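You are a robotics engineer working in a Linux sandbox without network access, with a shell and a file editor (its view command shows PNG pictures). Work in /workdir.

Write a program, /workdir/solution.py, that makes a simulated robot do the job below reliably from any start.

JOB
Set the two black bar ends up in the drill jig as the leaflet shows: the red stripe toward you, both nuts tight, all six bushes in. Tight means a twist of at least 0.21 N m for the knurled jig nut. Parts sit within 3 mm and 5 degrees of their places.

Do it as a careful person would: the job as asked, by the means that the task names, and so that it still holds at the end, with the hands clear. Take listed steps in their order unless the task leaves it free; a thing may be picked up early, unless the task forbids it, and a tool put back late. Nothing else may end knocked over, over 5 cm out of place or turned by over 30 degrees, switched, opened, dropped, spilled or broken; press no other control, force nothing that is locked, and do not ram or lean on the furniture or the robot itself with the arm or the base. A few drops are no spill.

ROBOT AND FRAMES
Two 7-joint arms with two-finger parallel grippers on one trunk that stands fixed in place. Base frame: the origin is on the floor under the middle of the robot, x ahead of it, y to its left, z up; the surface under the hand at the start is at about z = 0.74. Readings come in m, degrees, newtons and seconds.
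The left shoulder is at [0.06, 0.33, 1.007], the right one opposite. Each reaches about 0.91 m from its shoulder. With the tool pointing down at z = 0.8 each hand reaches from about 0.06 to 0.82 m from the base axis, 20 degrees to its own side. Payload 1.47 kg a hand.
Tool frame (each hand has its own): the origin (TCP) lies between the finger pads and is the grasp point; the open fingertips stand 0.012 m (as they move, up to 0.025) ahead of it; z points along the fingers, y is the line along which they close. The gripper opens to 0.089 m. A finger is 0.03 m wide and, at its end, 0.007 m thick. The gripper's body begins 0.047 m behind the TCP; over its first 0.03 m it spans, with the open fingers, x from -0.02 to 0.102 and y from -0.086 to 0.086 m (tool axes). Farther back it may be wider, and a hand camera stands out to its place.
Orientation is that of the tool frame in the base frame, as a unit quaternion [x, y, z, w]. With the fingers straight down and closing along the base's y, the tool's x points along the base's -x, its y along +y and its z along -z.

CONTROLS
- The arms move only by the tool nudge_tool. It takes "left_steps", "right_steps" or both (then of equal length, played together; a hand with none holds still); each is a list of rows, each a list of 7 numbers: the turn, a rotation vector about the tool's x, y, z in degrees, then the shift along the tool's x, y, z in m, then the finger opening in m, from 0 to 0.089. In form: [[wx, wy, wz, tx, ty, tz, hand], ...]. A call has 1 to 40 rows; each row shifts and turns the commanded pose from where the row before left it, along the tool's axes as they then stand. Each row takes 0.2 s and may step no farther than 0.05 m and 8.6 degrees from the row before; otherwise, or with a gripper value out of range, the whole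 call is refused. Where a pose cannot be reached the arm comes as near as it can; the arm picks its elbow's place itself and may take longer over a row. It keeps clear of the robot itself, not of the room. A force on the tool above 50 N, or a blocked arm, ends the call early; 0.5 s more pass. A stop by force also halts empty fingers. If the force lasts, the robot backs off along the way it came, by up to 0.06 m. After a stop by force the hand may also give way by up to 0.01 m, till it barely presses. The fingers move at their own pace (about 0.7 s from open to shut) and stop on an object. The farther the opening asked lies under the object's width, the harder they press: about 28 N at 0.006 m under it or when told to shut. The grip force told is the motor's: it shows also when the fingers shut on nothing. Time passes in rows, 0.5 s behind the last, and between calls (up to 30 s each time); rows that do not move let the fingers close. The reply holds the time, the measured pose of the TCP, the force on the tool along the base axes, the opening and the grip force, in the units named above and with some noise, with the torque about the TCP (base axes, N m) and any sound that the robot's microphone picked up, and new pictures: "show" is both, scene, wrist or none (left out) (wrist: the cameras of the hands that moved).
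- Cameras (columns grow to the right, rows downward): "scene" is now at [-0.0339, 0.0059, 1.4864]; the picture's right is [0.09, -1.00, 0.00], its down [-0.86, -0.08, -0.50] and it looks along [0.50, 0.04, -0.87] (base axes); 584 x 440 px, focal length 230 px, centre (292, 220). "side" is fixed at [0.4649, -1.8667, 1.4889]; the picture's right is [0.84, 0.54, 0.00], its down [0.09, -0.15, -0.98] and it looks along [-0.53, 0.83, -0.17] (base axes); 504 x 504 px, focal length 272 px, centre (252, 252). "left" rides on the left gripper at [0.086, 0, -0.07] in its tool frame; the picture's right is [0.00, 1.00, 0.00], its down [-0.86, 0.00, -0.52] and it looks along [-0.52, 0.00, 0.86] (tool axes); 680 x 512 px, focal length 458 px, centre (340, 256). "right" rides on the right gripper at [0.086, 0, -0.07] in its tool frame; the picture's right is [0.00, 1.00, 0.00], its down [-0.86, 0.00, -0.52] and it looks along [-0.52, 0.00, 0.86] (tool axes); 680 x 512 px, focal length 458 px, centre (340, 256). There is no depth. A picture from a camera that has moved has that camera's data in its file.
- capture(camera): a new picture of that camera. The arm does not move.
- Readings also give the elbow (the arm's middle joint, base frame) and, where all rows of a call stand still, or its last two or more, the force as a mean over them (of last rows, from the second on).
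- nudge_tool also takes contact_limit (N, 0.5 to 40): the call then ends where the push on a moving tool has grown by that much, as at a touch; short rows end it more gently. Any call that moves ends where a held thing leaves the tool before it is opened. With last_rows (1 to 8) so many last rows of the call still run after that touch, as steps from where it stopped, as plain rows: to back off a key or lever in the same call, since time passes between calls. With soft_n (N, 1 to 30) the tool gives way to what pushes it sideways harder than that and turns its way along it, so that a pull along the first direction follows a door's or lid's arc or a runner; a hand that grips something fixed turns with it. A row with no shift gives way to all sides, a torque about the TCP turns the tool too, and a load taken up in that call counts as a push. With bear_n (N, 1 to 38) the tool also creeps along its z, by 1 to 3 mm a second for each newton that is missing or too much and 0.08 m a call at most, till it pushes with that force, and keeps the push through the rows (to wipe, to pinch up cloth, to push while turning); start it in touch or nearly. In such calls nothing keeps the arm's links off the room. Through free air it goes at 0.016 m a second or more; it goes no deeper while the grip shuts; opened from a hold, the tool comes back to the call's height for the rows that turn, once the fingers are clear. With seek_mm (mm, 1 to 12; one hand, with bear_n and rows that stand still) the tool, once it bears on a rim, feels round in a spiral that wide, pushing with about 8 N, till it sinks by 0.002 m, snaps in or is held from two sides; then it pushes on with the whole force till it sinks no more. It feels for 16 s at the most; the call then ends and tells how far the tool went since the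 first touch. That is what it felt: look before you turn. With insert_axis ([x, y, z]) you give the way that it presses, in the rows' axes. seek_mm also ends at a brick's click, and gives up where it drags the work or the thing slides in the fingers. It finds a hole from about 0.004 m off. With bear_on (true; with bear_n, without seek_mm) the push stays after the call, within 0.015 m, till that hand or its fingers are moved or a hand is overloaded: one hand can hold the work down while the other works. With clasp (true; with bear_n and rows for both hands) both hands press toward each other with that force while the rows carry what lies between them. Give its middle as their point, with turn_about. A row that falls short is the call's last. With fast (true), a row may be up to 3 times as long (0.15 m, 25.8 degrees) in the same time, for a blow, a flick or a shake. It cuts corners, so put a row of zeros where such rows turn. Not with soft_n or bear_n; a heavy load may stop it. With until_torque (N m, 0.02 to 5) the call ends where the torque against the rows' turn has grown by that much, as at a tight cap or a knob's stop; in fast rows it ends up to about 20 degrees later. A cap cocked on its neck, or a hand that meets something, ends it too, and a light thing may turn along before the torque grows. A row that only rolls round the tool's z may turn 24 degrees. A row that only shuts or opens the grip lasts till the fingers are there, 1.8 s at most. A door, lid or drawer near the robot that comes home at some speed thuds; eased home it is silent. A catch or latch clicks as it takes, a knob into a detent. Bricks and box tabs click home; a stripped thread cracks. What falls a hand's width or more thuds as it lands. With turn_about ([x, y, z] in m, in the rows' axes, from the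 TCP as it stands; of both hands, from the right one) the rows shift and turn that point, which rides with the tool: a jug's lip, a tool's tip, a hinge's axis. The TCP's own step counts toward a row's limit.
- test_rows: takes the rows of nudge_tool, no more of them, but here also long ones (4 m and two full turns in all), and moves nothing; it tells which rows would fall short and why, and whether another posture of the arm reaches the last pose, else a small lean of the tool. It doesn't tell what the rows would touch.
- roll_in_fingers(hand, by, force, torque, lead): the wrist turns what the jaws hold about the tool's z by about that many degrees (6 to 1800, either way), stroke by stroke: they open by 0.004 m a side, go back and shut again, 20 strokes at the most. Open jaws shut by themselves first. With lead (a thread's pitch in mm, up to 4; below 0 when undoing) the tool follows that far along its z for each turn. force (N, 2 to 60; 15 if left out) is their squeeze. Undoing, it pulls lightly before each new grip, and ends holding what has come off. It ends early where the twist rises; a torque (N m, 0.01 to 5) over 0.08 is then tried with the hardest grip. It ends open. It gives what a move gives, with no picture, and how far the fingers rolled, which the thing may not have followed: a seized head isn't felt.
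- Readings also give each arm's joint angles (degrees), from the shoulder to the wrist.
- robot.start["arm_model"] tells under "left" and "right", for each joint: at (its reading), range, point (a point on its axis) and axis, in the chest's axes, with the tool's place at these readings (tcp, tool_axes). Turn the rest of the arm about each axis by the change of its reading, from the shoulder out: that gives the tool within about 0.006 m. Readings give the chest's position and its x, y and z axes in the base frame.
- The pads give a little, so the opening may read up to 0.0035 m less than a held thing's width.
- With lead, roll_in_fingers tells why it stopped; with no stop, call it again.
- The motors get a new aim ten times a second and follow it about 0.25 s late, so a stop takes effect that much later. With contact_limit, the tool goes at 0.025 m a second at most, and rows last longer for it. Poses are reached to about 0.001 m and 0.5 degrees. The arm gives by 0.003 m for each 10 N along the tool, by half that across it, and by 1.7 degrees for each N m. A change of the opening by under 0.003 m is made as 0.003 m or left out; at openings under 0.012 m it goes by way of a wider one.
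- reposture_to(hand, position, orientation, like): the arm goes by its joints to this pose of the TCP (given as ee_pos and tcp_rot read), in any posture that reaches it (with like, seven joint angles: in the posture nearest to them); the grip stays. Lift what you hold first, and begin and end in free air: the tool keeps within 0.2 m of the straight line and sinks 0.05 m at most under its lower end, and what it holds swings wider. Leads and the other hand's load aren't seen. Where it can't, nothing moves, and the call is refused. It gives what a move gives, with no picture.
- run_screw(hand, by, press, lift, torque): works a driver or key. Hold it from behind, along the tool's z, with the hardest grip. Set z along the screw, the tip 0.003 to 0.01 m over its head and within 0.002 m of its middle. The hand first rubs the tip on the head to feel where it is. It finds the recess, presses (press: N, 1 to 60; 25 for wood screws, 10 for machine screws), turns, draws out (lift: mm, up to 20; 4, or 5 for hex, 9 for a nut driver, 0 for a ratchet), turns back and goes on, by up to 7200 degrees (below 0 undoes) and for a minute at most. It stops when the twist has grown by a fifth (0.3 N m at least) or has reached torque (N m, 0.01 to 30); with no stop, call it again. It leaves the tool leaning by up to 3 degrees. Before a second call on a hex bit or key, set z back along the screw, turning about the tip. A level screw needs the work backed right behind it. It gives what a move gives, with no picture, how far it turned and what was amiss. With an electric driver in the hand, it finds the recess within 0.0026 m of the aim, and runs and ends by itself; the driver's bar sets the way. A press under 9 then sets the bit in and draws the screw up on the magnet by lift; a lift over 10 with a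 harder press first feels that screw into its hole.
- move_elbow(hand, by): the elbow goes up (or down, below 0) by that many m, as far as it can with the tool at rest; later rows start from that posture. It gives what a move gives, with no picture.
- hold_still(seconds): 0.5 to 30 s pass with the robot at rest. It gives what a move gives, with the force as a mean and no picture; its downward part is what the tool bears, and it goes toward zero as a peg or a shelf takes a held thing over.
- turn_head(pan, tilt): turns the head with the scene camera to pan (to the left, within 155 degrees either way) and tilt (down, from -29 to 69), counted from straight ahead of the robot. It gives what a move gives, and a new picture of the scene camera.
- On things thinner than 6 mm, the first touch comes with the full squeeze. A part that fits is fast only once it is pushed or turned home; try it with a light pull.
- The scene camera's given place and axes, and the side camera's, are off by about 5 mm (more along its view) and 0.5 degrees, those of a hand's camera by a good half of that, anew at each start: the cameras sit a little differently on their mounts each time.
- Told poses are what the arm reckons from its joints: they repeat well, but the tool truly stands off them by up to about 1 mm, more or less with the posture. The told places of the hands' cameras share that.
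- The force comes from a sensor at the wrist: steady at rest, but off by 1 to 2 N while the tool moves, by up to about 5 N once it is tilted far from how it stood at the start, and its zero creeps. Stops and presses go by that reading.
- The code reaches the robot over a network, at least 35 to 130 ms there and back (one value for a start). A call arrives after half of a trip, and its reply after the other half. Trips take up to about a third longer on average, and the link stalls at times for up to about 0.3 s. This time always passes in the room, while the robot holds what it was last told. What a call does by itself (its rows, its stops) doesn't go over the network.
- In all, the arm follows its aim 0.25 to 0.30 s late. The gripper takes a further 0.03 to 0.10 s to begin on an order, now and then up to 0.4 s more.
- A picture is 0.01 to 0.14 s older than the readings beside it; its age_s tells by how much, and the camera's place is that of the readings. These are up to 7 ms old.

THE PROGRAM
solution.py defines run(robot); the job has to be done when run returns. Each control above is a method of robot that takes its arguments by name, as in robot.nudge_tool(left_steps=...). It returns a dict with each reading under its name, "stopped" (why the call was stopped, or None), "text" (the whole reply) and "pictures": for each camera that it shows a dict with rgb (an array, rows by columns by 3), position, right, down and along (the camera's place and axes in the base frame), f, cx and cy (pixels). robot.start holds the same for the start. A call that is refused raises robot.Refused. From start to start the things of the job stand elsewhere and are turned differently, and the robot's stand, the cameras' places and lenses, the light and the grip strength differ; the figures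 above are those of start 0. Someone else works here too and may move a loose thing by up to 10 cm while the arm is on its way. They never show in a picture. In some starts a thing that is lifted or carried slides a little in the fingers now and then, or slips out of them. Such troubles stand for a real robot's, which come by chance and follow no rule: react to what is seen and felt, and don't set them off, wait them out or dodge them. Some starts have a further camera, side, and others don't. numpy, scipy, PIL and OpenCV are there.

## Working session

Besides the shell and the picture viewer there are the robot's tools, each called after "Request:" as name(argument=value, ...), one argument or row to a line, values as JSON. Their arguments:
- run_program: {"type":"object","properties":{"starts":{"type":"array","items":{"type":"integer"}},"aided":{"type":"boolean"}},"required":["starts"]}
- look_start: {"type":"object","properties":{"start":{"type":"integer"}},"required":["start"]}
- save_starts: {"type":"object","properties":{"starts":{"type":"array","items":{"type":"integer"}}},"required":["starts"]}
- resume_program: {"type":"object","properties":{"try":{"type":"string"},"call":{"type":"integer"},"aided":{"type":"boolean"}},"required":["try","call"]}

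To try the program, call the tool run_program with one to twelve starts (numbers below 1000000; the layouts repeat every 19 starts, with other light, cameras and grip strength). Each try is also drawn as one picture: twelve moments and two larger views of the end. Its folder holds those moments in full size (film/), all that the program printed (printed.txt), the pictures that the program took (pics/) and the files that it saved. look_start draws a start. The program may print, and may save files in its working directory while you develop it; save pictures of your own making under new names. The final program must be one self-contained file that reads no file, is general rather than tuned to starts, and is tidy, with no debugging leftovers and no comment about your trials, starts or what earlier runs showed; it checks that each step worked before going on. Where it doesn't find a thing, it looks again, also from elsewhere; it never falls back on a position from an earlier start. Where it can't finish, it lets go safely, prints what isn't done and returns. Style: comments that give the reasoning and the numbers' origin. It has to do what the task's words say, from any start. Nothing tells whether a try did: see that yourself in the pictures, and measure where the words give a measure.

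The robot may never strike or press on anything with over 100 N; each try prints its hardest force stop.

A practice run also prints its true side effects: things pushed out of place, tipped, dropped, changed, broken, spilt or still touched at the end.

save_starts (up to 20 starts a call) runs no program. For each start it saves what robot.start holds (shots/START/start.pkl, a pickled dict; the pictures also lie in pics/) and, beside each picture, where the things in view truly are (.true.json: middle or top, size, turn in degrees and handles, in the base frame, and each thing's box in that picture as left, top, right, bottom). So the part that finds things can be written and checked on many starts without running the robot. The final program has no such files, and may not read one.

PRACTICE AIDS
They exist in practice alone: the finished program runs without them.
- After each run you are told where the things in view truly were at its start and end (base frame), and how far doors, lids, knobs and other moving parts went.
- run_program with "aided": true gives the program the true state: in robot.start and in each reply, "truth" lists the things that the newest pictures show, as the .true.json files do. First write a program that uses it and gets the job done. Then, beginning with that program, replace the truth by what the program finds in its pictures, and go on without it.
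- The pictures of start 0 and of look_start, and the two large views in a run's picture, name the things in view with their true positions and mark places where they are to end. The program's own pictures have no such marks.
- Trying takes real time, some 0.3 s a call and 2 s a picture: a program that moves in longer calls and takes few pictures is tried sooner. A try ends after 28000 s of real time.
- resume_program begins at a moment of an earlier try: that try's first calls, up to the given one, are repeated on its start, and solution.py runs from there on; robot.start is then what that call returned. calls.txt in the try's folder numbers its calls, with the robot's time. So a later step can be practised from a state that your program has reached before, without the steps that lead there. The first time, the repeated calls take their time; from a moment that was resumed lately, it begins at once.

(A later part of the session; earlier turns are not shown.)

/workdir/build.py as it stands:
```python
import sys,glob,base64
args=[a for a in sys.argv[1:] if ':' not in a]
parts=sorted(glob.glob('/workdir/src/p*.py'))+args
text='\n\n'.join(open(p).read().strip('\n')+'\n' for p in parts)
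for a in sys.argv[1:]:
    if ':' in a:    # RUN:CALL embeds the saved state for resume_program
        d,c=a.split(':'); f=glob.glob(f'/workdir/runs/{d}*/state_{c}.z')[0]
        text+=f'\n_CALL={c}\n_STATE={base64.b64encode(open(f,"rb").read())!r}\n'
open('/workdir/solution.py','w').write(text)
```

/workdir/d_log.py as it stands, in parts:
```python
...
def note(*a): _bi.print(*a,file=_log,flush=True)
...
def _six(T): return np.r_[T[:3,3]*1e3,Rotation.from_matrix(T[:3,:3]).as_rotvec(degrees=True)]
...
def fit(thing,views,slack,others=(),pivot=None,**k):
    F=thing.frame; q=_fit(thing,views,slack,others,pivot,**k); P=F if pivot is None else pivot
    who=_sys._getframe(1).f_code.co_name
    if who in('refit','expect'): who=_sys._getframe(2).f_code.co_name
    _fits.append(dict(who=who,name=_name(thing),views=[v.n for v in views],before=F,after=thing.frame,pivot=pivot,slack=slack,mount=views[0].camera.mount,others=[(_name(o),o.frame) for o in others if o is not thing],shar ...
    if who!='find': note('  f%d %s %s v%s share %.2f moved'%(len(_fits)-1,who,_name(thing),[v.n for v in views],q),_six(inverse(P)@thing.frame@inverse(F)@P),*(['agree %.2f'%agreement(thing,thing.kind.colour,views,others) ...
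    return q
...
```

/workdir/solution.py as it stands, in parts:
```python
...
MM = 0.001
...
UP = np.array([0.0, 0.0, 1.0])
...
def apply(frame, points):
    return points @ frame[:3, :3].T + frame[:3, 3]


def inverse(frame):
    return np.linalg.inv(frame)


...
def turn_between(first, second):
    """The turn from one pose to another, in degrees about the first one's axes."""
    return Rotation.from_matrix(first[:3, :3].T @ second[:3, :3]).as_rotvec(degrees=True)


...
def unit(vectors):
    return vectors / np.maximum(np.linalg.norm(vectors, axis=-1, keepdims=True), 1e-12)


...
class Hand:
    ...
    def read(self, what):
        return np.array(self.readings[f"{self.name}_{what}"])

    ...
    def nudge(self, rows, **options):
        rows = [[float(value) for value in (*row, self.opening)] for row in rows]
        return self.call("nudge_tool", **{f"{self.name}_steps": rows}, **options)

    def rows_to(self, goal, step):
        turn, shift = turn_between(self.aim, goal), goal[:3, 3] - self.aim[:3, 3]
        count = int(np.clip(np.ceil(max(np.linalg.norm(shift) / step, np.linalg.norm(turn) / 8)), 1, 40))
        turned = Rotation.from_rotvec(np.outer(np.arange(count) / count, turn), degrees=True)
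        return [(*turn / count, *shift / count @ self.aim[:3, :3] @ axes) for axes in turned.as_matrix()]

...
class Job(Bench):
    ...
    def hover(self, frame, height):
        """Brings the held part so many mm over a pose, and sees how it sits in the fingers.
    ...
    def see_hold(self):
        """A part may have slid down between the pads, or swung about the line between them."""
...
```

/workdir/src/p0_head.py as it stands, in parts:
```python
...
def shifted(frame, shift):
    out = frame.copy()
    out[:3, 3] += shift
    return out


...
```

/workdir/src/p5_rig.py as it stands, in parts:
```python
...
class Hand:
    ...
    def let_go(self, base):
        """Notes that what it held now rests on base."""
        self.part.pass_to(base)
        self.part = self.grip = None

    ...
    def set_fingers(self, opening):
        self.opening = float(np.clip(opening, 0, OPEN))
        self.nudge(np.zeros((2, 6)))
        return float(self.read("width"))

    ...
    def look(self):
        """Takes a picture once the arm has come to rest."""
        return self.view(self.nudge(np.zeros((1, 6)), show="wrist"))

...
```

```bash
cd /workdir && ls runs && ls runs/010_start3* | head -50 && sed -n '/state 330/,$p' runs/010_start3*/log.txt | cut -c1-200 | head -150
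```

```text
002_start0
003_start0
004_start14
005_start0
005_start7
006_start0
006_start7
007_start10
007_start11
007_start13
007_start15
007_start17
007_start2
007_start4
007_start6
007_start8
007_start9
008_start4
009_start4
010_start1
010_start3
010_start5
calls.txt
film
film.png
fits.pkl
log.txt
pics
printed.txt
solution.py
state_106.z
state_129.z
state_150.z
state_171.z
state_18.z
state_195.z
state_218.z
state_239.z
state_260.z
state_286.z
state_330.z
state_377.z
state_40.z
state_426.z
state_448.z
state_469.z
state_492.z
state_62.z
state_86.z
views.pkl
   state 330
== take small bush[314.9 198.5 751.2]
   c331 l nudge2  t878 [522.6  27.6 909.9] F [ 0.1 -0.1 -0.2] w18.9 q3 16  
   c332 l repos  t880 [314.6 199.2 910.2] F [ 0.1  0.  -0.3] w18.9 q3 19  
   c333 l nudge1 {'show': 'wrist'} t880 [314.9 198.9 910.4] F [ 0.2 -0.2 -0.1] w18.9 q3 19  
  f170 take small bush v[68] share 0.90 moved [-0.58  0.42  0.04  0.    0.   -0.  ] agree 0.00
   c334 l nudge21 {'contact_limit': 6} t885 [315.1 198.3 806.8] F [ 0.   0.1 -0.1] w18.9 q3 23  
   c335 l nudge1 {'show': 'wrist'} t886 [315.1 198.3 807. ] F [ 0.  -0.2  0. ] w18.9 q3 23  
  f171 take small bush v[68, 69] share 0.89 moved [-0.06 -0.14  0.67  0.    0.   -0.  ] agree 0.00
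   c336 l nudge1  t887 [315.2 198.  808. ] F [0.2 0.  0. ] w18.9 q3 23  
   c337 l nudge6 {'contact_limit': 6} t889 [314.3 198.9 791. ] F [ 0.  -0.1 -0.1] w18.9 q3 24  
   c338 l nudge2  t890 [314.3 198.9 791.1] F [0.1 0.  0. ] w11.9 q3 24  
   c339 l nudge5  t892 [315.3 198.4 809.2] F [ 0.1 -0.1 -0.3] w11.9 q3 23  
   c340 l nudge5  t893 [314.5 198.6 911.5] F [-0.2  0.2 -0.2] w11.9 q3 18  
== insert bridge plate[522.5 109.4 795. ]
   c341 l repos  t896 [538.9 145.  909.8] F [ 0.   0.1 -0.2] w11.9 q3 1  
   c342 l nudge11 {'contact_limit': 6} t900 [539.3 145.  858.5] F [ 0.  -0.1 -0.1] w11.9 q3 1  
   c343 l nudge1 {'show': 'wrist'} t901 [539.3 145.  858.5] F [ 0.   0.  -0.1] w11.9 q3 1  
  f172 see_hold small bush v[70] share 0.94 moved [-0.29 -0.    0.02 -0.13 -0.01 -0.  ]
  f173 insert bridge plate v[70] share 0.93 moved [-0.37  0.2   0.34 -0.   -0.    0.09]
   c344 l nudge4  t902 [539.3 145.1 849.2] F [ 0.2 -0.2  0. ] w11.9 q3 1  
   c345 l nudge5 {'contact_limit': 12} t904 [540.3 144.6 845.2] F [-1.1  0.6  5.2] w11.9 q3 1  
   mouth False 9.66 [ 0.77 -0.48]
   c346 l nudge1 {'contact_limit': 12} t905 [540.3 144.8 844.5] F [-0.4 -0.2  6.4] w11.9 q3 1  
   c347 l nudge7 {'contact_limit': 12} t907 [542.5 143.2 840.5] F [-0.9  0.2 13.4] w11.9 q3 1  
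   home 4.97 [ 3.4  -2.08]
   c348 l nudge2  t908 [542.4 143.1 840.4] F [ 0.  -0.1  0. ] w19.2 q3 1  
   c349 l nudge6  t910 [539.2 145.2 856.3] F [0.2 0.  0. ] w19.2 q3 1  
   c350 l nudge1 {'show': 'wrist'} t911 [538.9 145.2 856. ] F [ 0.1 -0.1 -0.3] w19.2 q3 1  
  f174 confirm small bush v[71] share 0.60 moved [ 0.28  0.29  2.54  0.07 -1.1  -0.  ] agree 0.00
  f175 confirm small bush v[71] share 0.60 moved [-0.11  0.34  0.31  0.39 -1.56  0.  ] agree 0.00
  f176 confirm small bush v[71] share 0.44 moved [ 0.06  0.52  0.07 -0.04  0.71  0.  ] agree 0.00
  f177 confirm small bush v[71] share 0.38 moved [ 0.29  0.35  0.18 -0.52  0.04 -0.  ] agree 0.00
   seen 0.6 [0.28 0.29 2.54] [ 0.1 -1.1 -0. ]
   c351 l nudge2  t912 [538.9 145.3 855.9] F [ 0.2  0.  -0.2] w0.0 q3 1  
   c352 l nudge2  t913 [539.6 145.  850.1] F [-0.2  0.3  1.7] w0.0 q3 1  
   c353 l nudge19 {'contact_limit': 5} t915 [539.5 145.  850.1] F [0.2 0.  0.7] w0.0 q3 1 STOP stopped in row 4 (left hand): TOUCH 
   pressed 5 7.51
   c354 l nudge20 {'contact_limit': 10} t917 [539.5 145.  850.1] F [-0.2  0.2  1.2] w0.0 q3 1 STOP stopped in row 7 (left hand): TOUCH 
   pressed 10 7.51
   c355 l nudge20 {'contact_limit': 20} t920 [539.5 144.7 850. ] F [-0.4  0.4  1.1] w0.0 q3 1 STOP stopped in row 12 (left hand): TOUCH 
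   pressed 20 7.41
   c356 l nudge20 {'contact_limit': 30} t924 [539.6 144.3 849.8] F [-0.8  0.3  2.5] w0.0 q3 1 STOP stopped in row 18 (left hand): TOUCH 
   pressed 30 7.21
   c357 l nudge3  t925 [539.7 145.2 859.8] F [-0.1  0.  -0.2] w0.0 q3 1  
   c358 l nudge2  t926 [539.7 145.2 859.8] F [ 0.   0.1 -0.1] w18.9 q3 1  
   c359 l nudge1 {'show': 'wrist'} t927 [539.7 145.2 859.8] F [ 0.   0.1 -0.3] w18.9 q3 1  
  f178 confirm small bush v[72] share 0.63 moved [ 0.34  0.28  1.84 -0.78 -0.72 -0.  ] agree 0.00
  f179 confirm small bush v[72] share 0.69 moved [-0.03  0.24 -0.25 -0.83 -1.62  0.  ] agree 0.00
  f180 confirm small bush v[72] share 0.39 moved [ 0.14  0.33  0.19  0.26  0.25 -0.  ] agree 0.00
  f181 confirm small bush v[72] share 0.49 moved [-0.01  0.46  0.45 -0.15  0.14  0.  ] agree 0.00
   seen 0.69 [-0.03  0.24  2.75] [-0.8 -1.6  0. ]
   c360 l nudge2  t928 [539.7 145.2 859.8] F [ 0.   0.  -0.2] w0.0 q3 1  
   c361 l nudge3  t930 [539.5 145.1 850. ] F [-1.   0.4  2.9] w0.0 q3 1  
   c362 l nudge19 {'contact_limit': 5} t931 [539.5 144.9 850. ] F [ 0.2 -0.2  0.7] w0.0 q3 1 STOP stopped in row 4 (left hand): TOUCH 
   pressed 5 7.41
   c363 l nudge20 {'contact_limit': 10} t933 [539.5 144.9 850. ] F [-0.4  0.   0.9] w0.0 q3 1 STOP stopped in row 7 (left hand): TOUCH 
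   pressed 10 7.41
   c364 l nudge20 {'contact_limit': 20} t936 [539.6 144.6 849.9] F [-0.7  0.1  1.2] w0.0 q3 1 STOP stopped in row 12 (left hand): TOUCH 
   pressed 20 7.31
   c365 l nudge20 {'contact_limit': 30} t940 [539.7 144.5 849.9] F [-0.7  0.1  1.7] w0.0 q3 2 STOP stopped in row 17 (left hand): TOUCH 
   pressed 30 7.31
   c366 l nudge3  t941 [539.7 145.1 859.8] F [ 0.   0.  -0.4] w0.0 q3 2  
   c367 l nudge2  t942 [539.7 145.2 859.8] F [ 0.  -0.1 -0.4] w18.9 q3 2  
   c368 l nudge1 {'show': 'wrist'} t943 [539.7 145.2 859.7] F [ 0.   0.  -0.3] w18.9 q3 2  
  f182 confirm small bush v[73] share 0.59 moved [ 0.36  0.19  1.75 -1.49 -0.24 -0.  ] agree 0.00
  f183 confirm small bush v[73] share 0.64 moved [-0.04  0.17  0.05 -1.75 -2.66  0.  ] agree 0.00
  f184 confirm small bush v[73] share 0.42 moved [-0.04  0.02 -0.16 -0.88  0.23  0.  ] agree 0.00
  f185 confirm small bush v[73] share 0.45 moved [ 0.19  0.51  0.29  0.25  0.68 -0.  ] agree 0.00
   seen 0.64 [-0.04  0.17  3.05] [-1.7 -2.7  0. ]
   c369 l nudge2  t945 [539.7 145.2 859.7] F [ 0.1  0.  -0.4] w0.0 q3 2  
   c370 l nudge3  t946 [539.7 145.1 849.9] F [-0.7  0.3  2.4] w0.0 q3 2  
   c371 l nudge20 {'contact_limit': 5} t947 [539.6 145.1 850. ] F [-0.1  0.1  0.8] w0.0 q3 2 STOP stopped in row 5 (left hand): TOUCH 
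   pressed 5 7.41
   c372 l nudge20 {'contact_limit': 10} t949 [539.6 145.  850. ] F [-0.1  0.2  1. ] w0.0 q3 2 STOP stopped in row 7 (left hand): TOUCH 
   pressed 10 7.41
   c373 l nudge20 {'contact_limit': 20} t952 [539.6 145.  849.9] F [-0.4  0.1  1.2] w0.0 q3 2 STOP stopped in row 11 (left hand): TOUCH 
   pressed 20 7.31
   c374 l nudge20 {'contact_limit': 30} t956 [539.8 145.  849.9] F [-1.3  0.3  2.9] w0.0 q3 2 STOP stopped in row 17 (left hand): TOUCH 
   pressed 30 7.31
   c375 l nudge3  t957 [539.7 144.9 860.4] F [ 0.1  0.  -0.2] w0.0 q3 2  
   c376 l nudge2  t958 [539.5 145.3 859.3] F [ 0.1 -0.1 -0.2] w18.9 q3 2  
   c377 l nudge2  t959 [539.1 145.3 909.3] F [ 0.2  0.  -0.2] w18.9 q3 2  
== carry_out right small bush
   state 377
== take small bush[317.6  -1.5 751.2]
   c378 l nudge2  t961 [539.3 145.3 909.2] F [ 0.1  0.  -0.3] w18.9 q3 2  
   c379 l repos  t963 [318.7  -0.9 910. ] F [ 0.2 -0.1 -0.1] w18.9 q3 1  
   c380 l nudge1 {'show': 'wrist'} t965 [317.4  -1.3 910. ] F [ 0.2 -0.2 -0.2] w18.9 q3 1  
  f186 take small bush v[74] share 0.89 moved [-0.85  0.06  0.01 -0.    0.   -0.  ] agree 0.00
   c381 l nudge21 {'contact_limit': 6} t970 [317.8  -1.5 807.1] F [0.1 0.  0. ] w18.9 q3 2  
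   c382 l nudge1 {'show': 'wrist'} t970 [317.8  -1.5 807.3] F [0.  0.1 0.1] w18.9 q3 2  
  f187 take small bush v[74, 75] share 0.84 moved [-0.03 -0.32  0.59  0.    0.    0.  ] agree 0.00
   c383 l nudge1  t971 [317.8  -1.5 807.3] F [0.1 0.1 0. ] w18.9 q3 2  
   c384 l nudge6 {'contact_limit': 6} t973 [317.7  -1.2 791.2] F [ 0.1 -0.2  0. ] w18.9 q3 2  
   c385 l nudge2  t974 [317.7  -1.4 791.3] F [0.2 0.1 0.1] w11.9 q3 2  
   c386 l nudge5  t976 [317.4  -1.2 809.4] F [ 0.1  0.  -0.4] w11.9 q3 2  
   c387 l nudge5  t978 [317.3  -1.4 911.3] F [ 0.2 -0.1 -0.3] w11.9 q3 3  
== insert bridge plate[522.1 109.6 795.3]
   c388 l repos  t981 [538.2  75.  909.8] F [ 0.2  0.  -0.2] w11.9 q3 1  
   c389 l nudge11 {'contact_limit': 6} t984 [539.5  74.6 858.4] F [ 0.  -0.1 -0.1] w11.9 q3 1  
   c390 l nudge1 {'show': 'wrist'} t985 [539.5  74.6 858.4] F [ 0.1 -0.1 -0.2] w11.9 q3 1  
  f188 see_hold small bush v[76] share 0.90 moved [-0.09  0.03 -0.22 -0.03  0.19  0.  ]
  f189 insert bridge plate v[76] share 0.98 moved [ 0.72  0.01 -0.15 -0.   -0.   -0.05]
   c391 l nudge4  t986 [540.2  75.7 847.9] F [ 0.3  0.  -0.2] w11.9 q3 1  
   c392 l nudge1  t987 [539.3  74.3 847.8] F [ 0.1 -0.1 -0.2] w11.9 q3 1  
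   c393 l nudge1  t988 [540.1  75.  848.4] F [ 0.1  0.  -0.3] w11.9 q3 1  
   c394 l nudge5 {'contact_limit': 12} t990 [540.6  74.6 844.1] F [-1.9  0.8  4.7] w11.9 q3 1  
   mouth False 8.63 [ 0.83 -0.35]
   c395 l nudge1 {'contact_limit': 12} t990 [541.1  74.1 843.8] F [-2.   1.   7.4] w11.9 q3 1  
   c396 l nudge7 {'contact_limit': 12} t992 [541.7  73.5 839.5] F [-2.1  0.8 13.7] w11.9 q3 1  
   home 4.04 [ 2.29 -1.63]
   c397 l nudge2  t994 [541.7  73.5 839.5] F [0.2 0.  0.1] w19.2 q3 1  
   c398 l nudge6  t996 [540.3  74.7 855. ] F [ 0.1  0.  -0.2] w19.2 q3 1  
   c399 l nudge1 {'show': 'wrist'} t997 [540.3  74.7 855.1] F [ 0.1  0.  -0.2] w19.2 q3 1  
  f190 confirm small bush v[77] share 0.62 moved [ 0.2   0.12  2.21 -0.01 -0.64  0.  ] agree 0.00
  f191 confirm small bush v[77] share 0.66 moved [-0.25  0.12  0.45  0.01 -2.64 -0.  ] agree 0.00
  f192 confirm small bush v[77] share 0.44 moved [ 0.15  0.08  0.03 -1.5   0.36  0.  ] agree 0.00
  f193 confirm small bush v[77] share 0.43 moved [ 0.21  0.03 -0.16 -1.59  0.24  0.  ] agree 0.00
   seen 0.66 [-0.25  0.12  3.45] [ 0.  -2.6 -0. ]
   c400 l nudge2  t998 [540.3  74.7 855. ] F [ 0.  -0.1 -0.2] w0.0 q3 1  
   c401 l nudge2  t999 [540.5  74.9 849.6] F [0.3 0.  0. ] w0.0 q3 1  
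   c402 l nudge20 {'contact_limit': 5} t1001 [540.3  75.1 848.7] F [ 0.1 -0.1  0.5] w0.0 q3 1 STOP stopped in row 5 (left hand): TOUCH 
   pressed 5 6.25
   c403 l nudge19 {'contact_limit': 10} t1003 [540.3  75.  848.7] F [ 0.  -0.2  0.8] w0.0 q3 1 STOP stopped in row 7 (left hand): TOUCH 
   pressed 10 6.25
   c404 l nudge19 {'contact_limit': 20} t1006 [540.3  74.7 848.6] F [-0.5  0.2  1.3] w0.0 q3 1 STOP stopped in row 12 (left hand): TOUCH 
   pressed 20 6.15
   c405 l nudge19 {'contact_limit': 30} t1010 [540.3  74.1 848.8] F [-0.2  0.   1.3] w0.0 q3 1 STOP stopped in row 18 (left hand): TOUCH 
   pressed 30 6.35
   c406 l nudge3  t1011 [540.2  75.2 859.9] F [ 0.2  0.  -0.1] w0.0 q3 1  
   c407 l nudge2  t1012 [540.2  75.1 859.8] F [ 0.1  0.  -0.3] w18.9 q3 1  
   c408 l nudge1 {'show': 'wrist'} t1013 [540.2  75.1 859.7] F [ 0.2  0.  -0.1] w18.9 q3 1  
  f194 confirm small bush v[78] share 0.70 moved [ 0.21 -0.    2.44 -1.08 -1.25  0.  ] agree 0.00
  f195 confirm small bush v[78] share 0.70 moved [-0.15 -0.04  0.31 -1.22 -2.13  0.  ] agree 0.00
  f196 confirm small bush v[78] share 0.43 moved [-0.02  0.18  0.03  0.22  0.46  0.  ] agree 0.00
  f197 confirm small bush v[78] share 0.37 moved [ 0.22  0.45  0.62 -0.23  1.14  0.  ] agree 0.00
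   seen 0.7 [ 0.21 -0.    2.44] [-1.1 -1.3  0. ]
   c409 l nudge2  t1015 [540.2  75.1 859.8] F [ 0.2  0.  -0.1] w0.0 q3 1  
   c410 l nudge4  t1016 [540.1  75.  848.7] F [-0.1  0.   2.2] w0.0 q3 1  
   c411 l nudge19 {'contact_limit': 5} t1018 [540.1  75.  848.6] F [ 0.5 -0.3  0.8] w0.0 q3 1 STOP stopped in row 4 (left hand): TOUCH 
   pressed 5 6.15
   c412 l nudge19 {'contact_limit': 10} t1020 [540.   74.9 848.6] F [ 0.1 -0.1  0.8] w0.0 q3 1 STOP stopped in row 7 (left hand): TOUCH 
   pressed 10 6.15
   c413 l nudge19 {'contact_limit': 20} t1023 [540.   74.7 848.6] F [-0.3 -0.1  1.2] w0.0 q3 1 STOP stopped in row 13 (left hand): TOUCH 
   pressed 20 6.15
   c414 l nudge19 {'contact_limit': 30} t1027 [540.   74.6 848.4] F [-0.3 -0.1  1.4] w0.0 q3 2 STOP stopped in row 18 (left hand): TOUCH 
   pressed 30 5.95
   c415 l nudge3  t1028 [539.9  74.5 859.1] F [-0.1 -0.1 -0.3] w0.0 q3 2  
   c416 l nudge2  t1029 [539.9  74.4 859.1] F [ 0.   0.1 -0.2] w18.9 q3 2  
```

```bash
cd /workdir && sed -n '343,350p' runs/010_start3/calls.txt | cut -c1-700; echo; sed -n '/state 377/,$p' runs/010_start3*/log.txt | grep -v '^  f' | grep -A14 'insert' | cut -c1-170 | sed -n '16,90p'
```

```text
343 900.9 s nudge_tool
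344 902.4 s nudge_tool
345 904.0 s nudge_tool
346 904.8 s nudge_tool
347 906.8 s nudge_tool
348 908.4 s nudge_tool
349 910.2 s nudge_tool
350 911.0 s nudge_tool

--
== insert bridge plate[522.8 109.6 795.2]
   c437 l repos  t1067 [523.3 143.7 910.5] F [ 0.1 -0.3 -0.1] w14.0 q3 -0  
   c438 l nudge11 {'contact_limit': 6} t1070 [522.8 144.4 858.1] F [0.1 0.  0. ] w14.0 q3 -0  
   c439 l nudge1 {'show': 'wrist'} t1070 [522.8 144.4 858.4] F [ 0.1  0.  -0.1] w14.0 q3 -0  
   c440 l nudge4  t1072 [521.8 144.  849.4] F [0.2 0.1 0. ] w14.0 q3 -0  
   c441 l nudge1  t1073 [522.  144.  849.7] F [ 0.2 -0.1  0. ] w14.0 q3 -0  
   c442 l nudge5 {'contact_limit': 12} t1074 [522.5 144.2 846.2] F [-3.3  1.6  8. ] w14.0 q3 -0  
   mouth False 10.2 [ 0.41 -0.21]
   c443 l nudge1 {'contact_limit': 12} t1075 [521.9 144.6 839.5] F [-0.1  0.1 -0.4] w14.0 q3 -0  
   c444 l nudge7 {'contact_limit': 12} t1078 [522.4 144.2 836.4] F [ 0.  -0.1  0.3] w14.0 q3 0 STOP stopped in row 7 (left hand): TOUCH 
   home 0.4 [ 0.31 -0.21]
   c445 l nudge2  t1079 [522.4 144.2 836.4] F [ 0.2 -0.1 -0.1] w20.6 q3 0  
   c446 l nudge6  t1081 [522.4 144.1 861.3] F [ 0.1  0.  -0.1] w20.6 q3 0  
   c447 l nudge1 {'show': 'wrist'} t1081 [522.4 144.2 861. ] F [ 0.1  0.1 -0.1] w20.6 q3 0  
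   seen 0.68 [0.22 0.33 0.11] [-0.2  0.3  0. ]
--
== insert bridge plate[522.4 109.3 795.1]
   c459 l repos  t1103 [521.4  74.1 910.4] F [-0.1 -0.1 -0.2] w14.0 q3 0  
   c460 l nudge11 {'contact_limit': 6} t1106 [521.4  74.5 858. ] F [ 0.  -0.1 -0.1] w14.0 q3 0  
   c461 l nudge1 {'show': 'wrist'} t1106 [521.4  74.5 858.3] F [ 0.  -0.2 -0.1] w14.0 q3 0  
   c462 l nudge4  t1108 [521.6  74.3 848.4] F [ 0.1 -0.2  0.1] w14.0 q3 0  
   c463 l nudge5 {'contact_limit': 12} t1110 [522.   74.2 841.2] F [ 0.6 -0.3  0.1] w14.0 q3 0  
   mouth False 6.21 [0.21 0.11]
   c464 l nudge1 {'contact_limit': 12} t1110 [521.9  74.3 839.1] F [ 0.4 -0.3 -0.2] w14.0 q3 0  
   c465 l nudge7 {'contact_limit': 12} t1112 [522.5  74.2 835.6] F [-2.5  1.3  9.7] w14.0 q3 0  
   home 0.61 [ 0.87 -0.04]
   c466 l nudge2  t1114 [522.5  74.3 835.6] F [ 0.1 -0.1  0.1] w21.3 q3 0  
   c467 l nudge6  t1116 [521.5  74.5 855.5] F [ 0.   0.  -0.2] w21.3 q3 0  
   c468 l nudge1 {'show': 'wrist'} t1117 [521.4  74.5 855.3] F [ 0.   0.  -0.2] w21.3 q3 0  
   seen 0.64 [-0.03 -0.1   0.03] [-0.1 -0.1  0. ]
   c469 l nudge3  t1118 [522.   74.4 910.9] F [ 0.1 -0.1  0. ] w21.3 q3 1  
--
== insert bridge plate[522.7 109.3 795.2]
   c480 l repos  t1138 [503.9 144.3 909.8] F [ 0.  -0.2 -0.2] w15.7 q3 -7  
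   c481 l nudge11 {'contact_limit': 6} t1141 [504.7 144.7 858.2] F [ 0.1  0.  -0.3] w15.7 q3 -6  
   c482 l nudge1 {'show': 'wrist'} t1142 [504.5 144.6 858.2] F [ 0.1 -0.2 -0.5] w15.7 q3 -6  
   c483 l nudge4  t1144 [504.6 144.7 848.7] F [ 0.1 -0.1  0. ] w15.7 q3 -6  
   c484 l nudge1  t1144 [503.4 144.3 848.5] F [ 0.2 -0.1 -0.2] w15.7 q3 -6  
   c485 l nudge1  t1145 [503.5 144.3 848.6] F [ 0.2 -0.2 -0.2] w15.7 q3 -6  
   c486 l nudge5 {'contact_limit': 12} t1147 [504.7 144.3 844.4] F [-1.7  0.5  5.9] w15.7 q3 -6  
   mouth False 9.39 [ 0.86 -0.06]
   c487 l nudge1 {'contact_limit': 12} t1148 [504.7 144.  843.5] F [-1.6  1.2  7.5] w15.7 q3 -6  
   c488 l nudge7 {'contact_limit': 12} t1150 [507.1 144.1 839.5] F [-2.   1.8 14.9] w15.7 q3 -6  
   home 4.49 [ 3.49 -0.34]
   c489 l nudge2  t1151 [507.1 144.2 839.4] F [ 0.  -0.3  0. ] w22.7 q3 -6  
   c490 l nudge6  t1153 [503.7 144.2 855.5] F [ 0.1 -0.2 -0.3] w22.7 q3 -6  
   c491 l nudge1 {'show': 'wrist'} t1154 [503.7 144.2 855.1] F [ 0.1 -0.2 -0.3] w22.7 q3 -6  
--
== insert bridge plate[522.1 109.  795.4]
   c503 l repos  t1175 [503.   73.7 910.2] F [ 0.2 -0.2 -0.3] w16.1 q3 -2  
   c504 l nudge11 {'contact_limit': 6} t1179 [504.   74.3 858.2] F [ 0.2 -0.1 -0.4] w16.1 q3 -2  
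   c505 l nudge1 {'show': 'wrist'} t1179 [503.9  74.4 858.1] F [ 0.1 -0.2 -0.3] w16.1 q3 -2  
   c506 l nudge4  t1181 [504.   74.2 848.8] F [ 0.2 -0.2 -0.2] w16.1 q3 -2  
   c507 l nudge5 {'contact_limit': 12} t1182 [504.3  74.3 840.9] F [ 0.2 -0.1 -0.1] w16.1 q3 -2  
   mouth False 5.2 [0.21 0.21]
   c508 l nudge8 {'contact_limit': 12} t1185 [504.3  74.1 836.1] F [0.1 0.  0.3] w16.1 q3 -2 STOP stopped in row 8 (left hand): TOUCH 
   home 0.41 [0.29 0.02]
   c509 l nudge2  t1186 [504.3  74.  836. ] F [ 0.1 -0.2 -0.1] w22.7 q3 -2  
   c510 l nudge6  t1188 [504.4  74.1 861.2] F [ 0.  -0.1 -0.3] w22.7 q3 -2  
   c511 l nudge1 {'show': 'wrist'} t1189 [504.3  74.1 860.8] F [ 0.1 -0.1 -0.3] w22.7 q3 -2  
   seen 0.82 [-0.1   0.17 -0.19] [ 0.2 -0.2  0. ]
   c512 l nudge2  t1190 [503.7  74.3 910. ] F [ 0.4 -0.1 -0.3] w22.7 q3 -2  
   c513 l repos  t1192 [ 299.2  300.3 1300.4] F [ 0.3 -0.2 -0.2] w22.7 q3 0  
```

```bash
cd /workdir && cat > e_peck.py <<'EOF'
def _insert(self, base, seat):
    hand, part = self.hand, self.hand.part
    depth = part.kind.depth
    view, frame = self.hover(base.frame @ seat, depth + 12)
    seat = inverse(base.frame) @ frame
    fit(base, [view], (1, 1, 0.5, 0, 0, 0.3), self.known)
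    home = base.frame @ seat
    out = unit((home[:3,3] - hand.arm.shoulder) * (1,1,0)); side = np.cross(UP, out)
    note('out', out, 'tool x', hand.tool[:3,0])
    def tool(h, r=0, t=0):
        tip = apply(part.place, np.zeros(3))
        T = hand.aim.copy(); T[:3,3] = home[:3,3] + (UP*(depth+h) + out*r + side*t)*MM - T[:3,:3] @ tip
        return T
    def state(tag):
        d = (part.frame[:3,3] - home[:3,3]) / MM; F = hand.read('force')
        note('#', tag, 'r %.2f t %.2f h %.2f' % (d@out, d@side, d[2]-depth), 'F r %.1f t %.1f z %.1f' % (F@out, F@side, F[2]), 'tilt', turn_between(hand.aim, hand.tool).round(2), 'M', hand.read('ft_torque'))
    def go(T, still=1, **k):
        rows, hand.aim = hand.rows_to(T, 2*MM), T
        hand.nudge(rows + [np.zeros(6)]*still, **k)
    def see():
        before = part.place; self.see_hold(); note('# hold', _six(inverse(before) @ part.place))
    go(tool(3, 0, -11))
    for h in (1.5, 1, 0.5, 0, -0.5, -1, -1.5, -2, -3, -4, -2, 0, 2):
        go(tool(h, 0, -11)); state('flat %.1f' % h)
    see()
    for t in (0, 0.6, -0.6, 1.2, -1.2):
        for r in (-1.8, -1.2, -0.6, 0, 0.6, 1.2):
            go(tool(1.5, r, t)); state('over %.1f %.1f' % (r, t))
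            go(tool(-2.5, r, t)); state('   in')
            go(tool(1.5, r, t), 0)
        see()
    raise SystemExit
Job.insert = _insert
_work = Job.work
def work(self):
    try: _work(self)
    except SystemExit: pass
Job.work = work
EOF
python3 build.py d_log.py e_peck.py 010_start3:330 && python3 -c "import ast;ast.parse(open('solution.py').read())" && ls -la solution.py
```

```text
-rw-r--r-- 1 agent agent 369063 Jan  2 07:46 solution.py
```

Request:
resume_program(
  try="010_start3",
  call=330,
)

```text
start 3: the program ran to its end; ended at 1035 s after 123 calls; force stops 0; side effects: dj bush small is still touched; picture: runs/011_start3/film.png
truly, at the start (base frame, m): jig bridge plate middle [0.392, 0.112, 0.746], turned -90.0 degrees; jig spigot middle [0.314, 0.248, 0.77], turned -89.0 degrees; jig saddle middle [0.507, 0.269, 0.754], turned -132.0 degrees; black bar end middle [0.429, 0.415, 0.763], turned -20.0 degrees; jig sleeve middle [0.535, -0.028, 0.757], turned 137.0 degrees; thick washer middle [0.313, 0.303, 0.772], turned -89.0 degrees; jig spigot middle [0.319, -0.052, 0.77], turned -89.0 degrees; jig saddle middle [0.614, -0.008, 0.754], turned -163.0 degrees; black bar end middle [0.542, -0.124, 0.763], turned 37.0 degrees; jig sleeve middle [0.28, -0.148, 0.757], turned 0.0 degrees; thick washer middle [0.319, -0.107, 0.772], turned -89.0 degrees; knurled jig nut middle [0.569, 0.257, 0.748], turned 63.0 degrees; knurled jig nut middle [0.427, -0.12, 0.748], turned -170.0 degrees; wooden spindle middle [0.39, -0.24, 0.776], turned -90.0 degrees; jig parts block middle [0.316, 0.098, 0.757], turned -89.0 degrees; wooden spindle middle [0.39, -0.305, 0.776], turned -90.0 degrees
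truly, at the end (base frame, m): jig bridge plate middle [0.522, 0.11, 0.801], turned -90.0 degrees; jig spigot middle [0.47, 0.145, 0.768], turned -121.0 degrees; jig saddle middle [0.522, 0.145, 0.766], turned -90.0 degrees; black bar end middle [0.526, 0.145, 0.794], turned 0.0 degrees; thick washer middle [0.522, 0.193, 0.809], turned -105.0 degrees; large drill bush middle [0.316, 0.118, 0.762], turned -89.0 degrees; small drill bush middle [0.541, 0.143, 0.819], turned -89.0 degrees; jig spigot middle [0.47, 0.075, 0.768], turned -60.0 degrees; jig saddle middle [0.522, 0.075, 0.766], turned -90.0 degrees; black bar end middle [0.526, 0.075, 0.794], turned 0.0 degrees; jig sleeve middle [0.522, 0.028, 0.777], turned 45.0 degrees; thick washer middle [0.522, 0.028, 0.809], turned -60.0 degrees; large drill bush middle [0.317, 0.078, 0.762], turned -89.0 degrees; middle drill bush middle [0.317, 0.038, 0.762], turned -89.0 degrees; small drill bush middle [0.318, -0.002, 0.762], turned -89.0 degrees; knurled jig nut middle [0.522, 0.192, 0.82], turned 48.0 degrees
```

```bash
cd /workdir && grep -E '^(#|out|  f)' runs/011_start3/log.txt | cut -c1-150
```

```text
  f0 take small bush v[0] share 0.91 moved [-0.78  0.59  0.02  0.    0.   -0.  ] agree 0.00
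  f1 take small bush v[0, 1] share 0.78 moved [ 0.06 -0.4   0.45  0.    0.   -0.  ] agree 0.00
  f2 see_hold small bush v[2] share 0.94 moved [-0.27  0.12 -0.26  0.11  0.07  0.01]
  f3 _insert bridge plate v[2] share 0.93 moved [-0.5   0.14  0.39 -0.   -0.    0.08]
out [ 0.93 -0.36 -0.  ] tool x [ 0.86 -0.51 -0.  ]
# flat 1.5 r -0.05 t -10.91 h 1.13 F r 0.1 t 0.0 z 0.0 tilt [ 0.11 -0.03  0.16] M [0.01 0.05 0.01]
# flat 1.0 r 0.08 t -10.97 h 1.23 F r 0.2 t -0.0 z -0.1 tilt [ 0.11 -0.03  0.16] M [0.02 0.06 0.02]
# flat 0.5 r 0.35 t -10.89 h 0.83 F r 0.8 t 0.1 z 1.7 tilt [0.14 0.08 0.16] M [0.   0.04 0.01]
# flat 0.0 r 0.28 t -10.97 h 0.83 F r -1.0 t 0.1 z 4.4 tilt [-0.   -0.    0.16] M [0.01 0.06 0.01]
# flat -0.5 r 0.31 t -11.07 h 0.83 F r -0.8 t 0.0 z 4.5 tilt [-0.   -0.    0.16] M [0.03 0.09 0.01]
# flat -1.0 r 0.30 t -11.09 h 0.83 F r -0.1 t 0.9 z 5.6 tilt [0.03 0.11 0.05] M [0.   0.08 0.01]
# flat -1.5 r 0.30 t -11.09 h 0.83 F r -0.3 t 0.7 z 5.5 tilt [0.03 0.11 0.05] M [0.01 0.05 0.01]
# flat -2.0 r 0.61 t -11.08 h 0.83 F r -2.5 t 0.3 z 7.8 tilt [0.03 0.11 0.16] M [0.01 0.12 0.01]
# flat -3.0 r 0.99 t -10.94 h 0.83 F r -2.1 t 0.8 z 9.1 tilt [0.03 0.11 0.05] M [0.04 0.09 0.02]
# flat -4.0 r 1.12 t -10.99 h 0.83 F r -2.7 t 0.9 z 10.6 tilt [0.03 0.11 0.05] M [0.04 0.11 0.01]
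# flat -2.0 r 1.19 t -10.99 h 0.84 F r -0.1 t -0.1 z 6.7 tilt [0.06 0.22 0.16] M [-0.03  0.02  0.01]
# flat 0.0 r 0.94 t -10.87 h 0.84 F r 1.2 t -0.2 z 3.5 tilt [0.06 0.22 0.16] M [-0.04 -0.01  0.01]
# flat 2.0 r -0.43 t -11.36 h 0.73 F r -0.2 t -0.1 z 0.4 tilt [-0.   -0.    0.16] M [0.   0.02 0.02]
  f4 see_hold small bush v[3] share 0.96 moved [ 0.   -0.12  0.25 -0.01 -0.69 -0.01]
# hold [ 0.23 -0.11 -0.25  0.01 -0.69  0.01]
# over -1.8 0.0 r -2.23 t -0.37 h 0.48 F r 0.1 t -0.1 z -0.3 tilt [ 0.11 -0.03  0.05] M [0.02 0.02 0.01]
#    in r -1.41 t -0.46 h 0.38 F r -0.8 t -0.8 z 4.9 tilt [-0.08  0.14  0.16] M [0.  0.1 0. ]
# over -1.2 0.0 r -2.21 t -0.15 h 0.38 F r 0.1 t -0.1 z -0.1 tilt [ 0.11 -0.03  0.05] M [0.02 0.04 0.01]
#    in r -1.28 t -0.13 h 0.28 F r -0.9 t 0.3 z 4.8 tilt [0.14 0.08 0.05] M [0.06 0.06 0.  ]
# over -0.6 0.0 r -0.74 t 0.20 h 1.38 F r -0.0 t 0.1 z -0.2 tilt [ 0.11 -0.03  0.16] M [-0.02  0.02  0.01]
#    in r 0.25 t 0.35 h -0.82 F r -0.4 t 0.0 z 2.7 tilt [0.14 0.08 0.16] M [0.02 0.04 0.01]
# over 0.0 0.0 r 0.16 t 0.66 h 1.48 F r 0.0 t 0.0 z -0.4 tilt [ 0.11 -0.03  0.05] M [0.   0.02 0.01]
#    in r -0.06 t 0.06 h -0.82 F r -1.8 t -0.3 z 3.3 tilt [-0.   -0.    0.05] M [0.03 0.12 0.02]
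# over 0.6 0.0 r -0.11 t 0.24 h 1.18 F r 0.2 t 0.1 z -0.3 tilt [ 0.11 -0.03  0.05] M [0.01 0.06 0.01]
#    in r 1.41 t -0.27 h 0.38 F r -0.2 t -0.3 z 4.5 tilt [0.06 0.22 0.05] M [0.02 0.03 0.02]
# over 1.2 0.0 r 1.34 t 0.37 h 0.78 F r 0.0 t 0.0 z -0.2 tilt [ 0.11 -0.03  0.16] M [0.01 0.03 0.01]
#    in r 1.95 t 0.07 h 0.18 F r -1.9 t -0.1 z 5.2 tilt [0.03 0.11 0.05] M [0.06 0.08 0.02]
  f5 see_hold small bush v[4] share 0.98 moved [-0.07 -0.03 -0.15  0.04  2.31 -0.  ]
# hold [-0.73 -0.04  0.19 -0.03  2.31 -0.  ]
# over -1.8 0.6 r -1.67 t 1.09 h 1.26 F r 0.3 t 0.0 z -0.2 tilt [ 0.11 -0.03  0.05] M [0.03 0.06 0.01]
#    in r -1.13 t 0.94 h 0.57 F r -0.6 t 0.6 z 4.6 tilt [0.17 0.19 0.05] M [0.07 0.07 0.01]
# over -1.2 0.6 r -1.87 t 0.48 h 1.36 F r 0.2 t -0.0 z -0.3 tilt [ 0.11 -0.03  0.16] M [0.03 0.05 0.01]
#    in r -0.05 t 0.03 h -1.13 F r 0.3 t -0.6 z 3.0 tilt [-0.08  0.14  0.16] M [0.   0.03 0.03]
# over -0.6 0.6 r -0.88 t 0.43 h 0.96 F r -0.1 t 0.1 z -0.1 tilt [ 0.11 -0.03  0.16] M [0.01 0.01 0.02]
#    in r -0.93 t 0.22 h -1.14 F r -1.4 t 0.1 z 2.4 tilt [-0.   -0.    0.16] M [0.02 0.08 0.01]
# over 0.0 0.6 r 0.20 t 0.96 h 1.06 F r 0.1 t -0.1 z -0.3 tilt [ 0.11 -0.03  0.16] M [0.03 0.03 0.01]
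#    in r 0.14 t 0.83 h 0.16 F r -2.7 t 0.1 z 5.6 tilt [ 0.11 -0.03  0.05] M [0.05 0.11 0.02]
# over 0.6 0.6 r 0.17 t 1.05 h 1.26 F r 0.0 t -0.1 z -0.2 tilt [ 0.11 -0.03  0.16] M [0.02 0.02 0.02]
#    in r 0.66 t -0.02 h 0.26 F r -1.9 t -0.7 z 5.1 tilt [-0.   -0.    0.16] M [0.01 0.07 0.02]
# over 1.2 0.6 r 0.96 t 0.39 h 1.16 F r 0.1 t -0.1 z -0.3 tilt [ 0.11 -0.03  0.16] M [0.03 0.04 0.02]
#    in r 1.22 t 0.28 h 0.36 F r -2.7 t -0.1 z 5.5 tilt [ 0.11 -0.03  0.05] M [0.08 0.12 0.02]
  f6 see_hold small bush v[5] share 0.92 moved [ 0.03  0.11  0.1   0.18  5.08 -0.01]
# hold [-1.77  0.05  0.02 -0.16  5.08 -0.01]
# over -1.8 -0.6 r -2.05 t -0.71 h 1.04 F r 0.3 t 0.1 z -0.1 tilt [ 0.11 -0.03  0.16] M [0.01 0.06 0.01]
#    in r -1.25 t -0.64 h 0.64 F r -1.6 t 0.1 z 5.1 tilt [0.14 0.08 0.16] M [0.04 0.12 0.02]
# over -1.2 -0.6 r -1.53 t -0.40 h 1.14 F r 0.2 t 0.1 z -0.2 tilt [ 0.11 -0.03  0.16] M [0.02 0.05 0.02]
#    in r -0.40 t -0.63 h 0.64 F r -1.3 t 0.1 z 5.1 tilt [0.14 0.08 0.16] M [0.04 0.13 0.02]
# over -0.6 -0.6 r -0.98 t -0.72 h 1.34 F r 0.2 t 0.2 z -0.1 tilt [ 0.11 -0.03  0.16] M [0.01 0.05 0.02]
#    in r 0.24 t -0.60 h 0.44 F r -1.2 t -0.2 z 5.1 tilt [0.14 0.08 0.16] M [0.07 0.12 0.02]
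# over 0.0 -0.6 r 0.03 t -0.55 h 1.44 F r 0.1 t -0.1 z -0.2 tilt [ 0.11 -0.03  0.16] M [0.03 0.05 0.02]
#    in r 0.85 t -0.79 h 0.54 F r -1.4 t -0.0 z 4.9 tilt [0.14 0.08 0.16] M [0.06 0.12 0.02]
# over 0.6 -0.6 r 1.38 t -0.99 h 1.34 F r 0.2 t 0.1 z -0.3 tilt [ 0.11 -0.03  0.16] M [0.01 0.04 0.01]
#    in r 1.98 t -0.58 h -0.44 F r 2.7 t -0.1 z 2.2 tilt [0.09 0.33 0.05] M [-0.03 -0.07  0.02]
# over 1.2 -0.6 r 0.95 t -0.73 h 1.44 F r 0.1 t 0.0 z -0.1 tilt [ 0.11 -0.03  0.16] M [0.01 0.03 0.02]
#    in r 1.92 t -0.56 h -1.26 F r 0.8 t 0.3 z 2.7 tilt [0.03 0.11 0.05] M [0.03 0.   0.02]
  f7 see_hold small bush v[6] share 0.98 moved [-0.07 -0.13  0.11 -0.08 -2.68  0.01]
# hold [ 1.01 -0.1  -0.1   0.07 -2.68 -0.01]
# over -1.8 1.2 r -1.56 t 1.08 h 1.02 F r 0.3 t -0.1 z -0.2 tilt [ 0.11 -0.03  0.16] M [0.03 0.05 0.02]
#    in r -0.84 t 0.80 h 0.22 F r -1.5 t 0.2 z 5.0 tilt [0.14 0.08 0.16] M [0.03 0.13 0.02]
# over -1.2 1.2 r -1.23 t 1.31 h 1.22 F r 0.1 t -0.1 z -0.3 tilt [ 0.11 -0.03  0.16] M [0.02 0.04 0.02]
#    in r -0.26 t 1.24 h 0.52 F r -1.4 t -0.0 z 4.8 tilt [0.14 0.08 0.16] M [0.05 0.12 0.03]
# over -0.6 1.2 r -0.61 t 1.12 h 1.12 F r 0.1 t -0.1 z -0.2 tilt [ 0.11 -0.03  0.16] M [0.02 0.03 0.02]
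#    in r 0.20 t 1.12 h 0.03 F r -1.7 t 0.1 z 4.8 tilt [0.03 0.11 0.05] M [0.02 0.09 0.02]
# over 0.0 1.2 r -0.41 t 1.41 h 1.52 F r 0.1 t 0.1 z -0.2 tilt [ 0.11 -0.03  0.16] M [-0.01  0.03  0.02]
#    in r 0.35 t 1.28 h -0.07 F r -1.1 t 0.1 z 3.6 tilt [0.03 0.11 0.05] M [0.01 0.08 0.02]
# over 0.6 1.2 r 1.23 t 1.62 h 1.42 F r 0.0 t -0.1 z -0.1 tilt [ 0.11 -0.03  0.05] M [0.02 0.02 0.02]
#    in r 1.60 t 1.42 h 0.02 F r -1.2 t 0.1 z 3.4 tilt [0.14 0.08 0.05] M [0.01 0.06 0.03]
# over 1.2 1.2 r 1.75 t 1.39 h 1.72 F r 0.2 t -0.2 z -0.2 tilt [ 0.11 -0.03  0.05] M [0.04 0.04 0.02]
#    in r 2.01 t 1.28 h -0.18 F r -1.2 t 0.1 z 3.7 tilt [ 0.11 -0.03  0.05] M [0.04 0.08 0.02]
  f8 see_hold small bush v[7] share 0.96 moved [-0.07 -0.01 -0.42  0.06 -4.06 -0.01]
# hold [ 1.44 -0.04  0.44 -0.08 -4.06  0.  ]
# over -1.8 -1.2 r -1.80 t -2.04 h 1.56 F r 0.2 t 0.2 z -0.1 tilt [ 0.11 -0.03  0.16] M [0.   0.06 0.02]
#    in r -0.91 t -1.69 h 0.36 F r -2.0 t 0.4 z 5.2 tilt [0.03 0.11 0.16] M [0.   0.13 0.02]
# over -1.2 -1.2 r -1.29 t -1.41 h 1.36 F r 0.2 t 0.1 z -0.2 tilt [ 0.11 -0.03  0.16] M [0.01 0.05 0.02]
#    in r -0.29 t -1.34 h 0.16 F r -1.4 t 0.1 z 4.8 tilt [0.03 0.11 0.16] M [0.03 0.09 0.01]
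# over -0.6 -1.2 r -0.51 t -1.22 h 1.16 F r 0.2 t 0.1 z -0.1 tilt [ 0.11 -0.03  0.16] M [-0.01  0.05  0.02]
#    in r 0.25 t -0.19 h -0.74 F r -0.8 t 1.2 z 3.9 tilt [0.14 0.08 0.05] M [0.04 0.06 0.01]
# over 0.0 -1.2 r 0.44 t -1.17 h 1.26 F r 0.1 t 0.1 z -0.3 tilt [ 0.11 -0.03  0.05] M [0.   0.05 0.03]
#    in r 0.82 t -0.49 h -0.44 F r -0.9 t 0.8 z 2.8 tilt [ 0.11 -0.03  0.05] M [0.07 0.05 0.02]
# over 0.6 -1.2 r 0.94 t -1.08 h 1.06 F r 0.1 t -0.1 z -0.3 tilt [ 0.11 -0.03  0.16] M [0.03 0.05 0.02]
#    in r 2.14 t -1.26 h 0.36 F r -1.3 t 0.0 z 5.0 tilt [0.03 0.11 0.16] M [0.04 0.1  0.01]
# over 1.2 -1.2 r 2.02 t -1.10 h 1.16 F r 0.2 t 0.1 z -0.3 tilt [ 0.11 -0.03  0.05] M [0.02 0.05 0.02]
#    in r 2.62 t -1.40 h 0.36 F r -0.6 t 0.6 z 4.6 tilt [0.03 0.11 0.05] M [0.03 0.05 0.03]
  f9 see_hold small bush v[8] share 0.95 moved [ 0.07 -0.25 -0.3  -0.02 -1.52 -0.01]
# hold [ 0.44 -0.25  0.3   0.02 -1.52  0.01]
```

```bash
cd /workdir && cat > e_drop.py <<'EOF'
def _insert(self, base, seat):
    hand, part = self.hand, self.hand.part
    depth = part.kind.depth; grip = hand.grip
    view, frame = self.hover(base.frame @ seat, depth + 12)
    seat = inverse(base.frame) @ frame
    fit(base, [view], (1, 1, 0.5, 0, 0, 0.3), self.known)
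    home = base.frame @ seat
    out = unit((home[:3,3] - hand.arm.shoulder) * (1,1,0)); side = np.cross(UP, out)
    rng = np.random.default_rng(1)
    def tool(h, r=0, t=0):
        tip = apply(part.place, np.zeros(3))
        T = (home @ grip.tool).copy(); T[:3,3] = home[:3,3] + (UP*(depth+h) + out*r + side*t)*MM - T[:3,:3] @ tip
        return T
    def state():
        d = (part.frame[:3,3] - home[:3,3]) / MM; F = hand.read('force')
        return 'r %5.2f t %5.2f h %5.2f F %4.1f %4.1f %4.1f' % (d@out, d@side, d[2]-depth, F@out, F@side, F[2])
    def go(T, still=1, **k):
        rows, hand.aim = hand.rows_to(T, 2*MM), T
        hand.nudge(rows + [np.zeros(6)]*still, **k)
    def true_z():
        hand.look()
        near = [t for t in _views[-1][4] if 'bush' in t['name'] and np.linalg.norm(np.array(t['centre'][:2]) - home[:2,3]) < 0.05]
        return [(np.array(t['centre'])*1e3).round(1).tolist() for t in near]
    for i in range(24):
        r, t = rng.uniform(-0.7, 0.7, 2)
        go(tool(2.0, r, t)); a = state()
        go(tool(-2.5, r, t)); b = state()
        hand.let_go(base); hand.set_fingers(grip.wide)
        z = true_z()
        note('#', i, a[:15], '|', b, '|', z)
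        if not z: break
        up = z[0][2] - 807
        if abs(up) > 13: break
        go(shifted(home @ grip.tool, UP*max(up, 0)*MM))
        hand.set_fingers(grip.shut)
        hand.part, hand.grip = part, grip; part.base = hand; part.place = inverse(grip.tool)
        go(tool(6))
        self.see_hold(); note('# hold', _six(grip.tool @ part.place))
    raise SystemExit
Job.insert = _insert
_work = Job.work
def work(self):
    try: _work(self)
    except SystemExit: pass
Job.work = work
EOF
python3 build.py d_log.py e_drop.py 010_start3:330
```

```text
(no output)
```

Request:
resume_program(
  try="010_start3",
  call=330,
  aided=true,
)

```text
start 3: the program ran to its end; ended at 1052 s after 137 calls; force stops 0; side effects: none; picture: runs/012_start3/film.png
truly, at the start (base frame, m): jig bridge plate middle [0.392, 0.112, 0.746], turned -90.0 degrees; jig spigot middle [0.314, 0.248, 0.77], turned -89.0 degrees; jig saddle middle [0.507, 0.269, 0.754], turned -132.0 degrees; black bar end middle [0.429, 0.415, 0.763], turned -20.0 degrees; jig sleeve middle [0.535, -0.028, 0.757], turned 137.0 degrees; thick washer middle [0.313, 0.303, 0.772], turned -89.0 degrees; jig spigot middle [0.319, -0.052, 0.77], turned -89.0 degrees; jig saddle middle [0.614, -0.008, 0.754], turned -163.0 degrees; black bar end middle [0.542, -0.124, 0.763], turned 37.0 degrees; jig sleeve middle [0.28, -0.148, 0.757], turned 0.0 degrees; thick washer middle [0.319, -0.107, 0.772], turned -89.0 degrees; knurled jig nut middle [0.569, 0.257, 0.748], turned 63.0 degrees; knurled jig nut middle [0.427, -0.12, 0.748], turned -170.0 degrees; wooden spindle middle [0.39, -0.24, 0.776], turned -90.0 degrees; jig parts block middle [0.316, 0.098, 0.757], turned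 -89.0 degrees; wooden spindle middle [0.39, -0.305, 0.776], turned -90.0 degrees
truly, at the end (base frame, m): jig bridge plate middle [0.522, 0.11, 0.801], turned -90.0 degrees; jig spigot middle [0.47, 0.145, 0.768], turned -121.0 degrees; jig saddle middle [0.522, 0.145, 0.766], turned -90.0 degrees; black bar end middle [0.526, 0.145, 0.794], turned 0.0 degrees; thick washer middle [0.522, 0.193, 0.809], turned -105.0 degrees; large drill bush middle [0.316, 0.118, 0.762], turned -89.0 degrees; small drill bush middle [0.57, 0.13, 0.766], turned -19.0 degrees; jig spigot middle [0.47, 0.075, 0.768], turned -60.0 degrees; jig saddle middle [0.522, 0.075, 0.766], turned -90.0 degrees; black bar end middle [0.526, 0.075, 0.794], turned 0.0 degrees; jig sleeve middle [0.522, 0.028, 0.777], turned 45.0 degrees; thick washer middle [0.522, 0.028, 0.809], turned -60.0 degrees; large drill bush middle [0.317, 0.078, 0.762], turned -89.0 degrees; middle drill bush middle [0.317, 0.038, 0.762], turned -89.0 degrees; small drill bush middle [0.318, -0.002, 0.762], turned -89.0 degrees; knurled jig nut middle [0.522, 0.192, 0.82], turned 48.0 degrees
```

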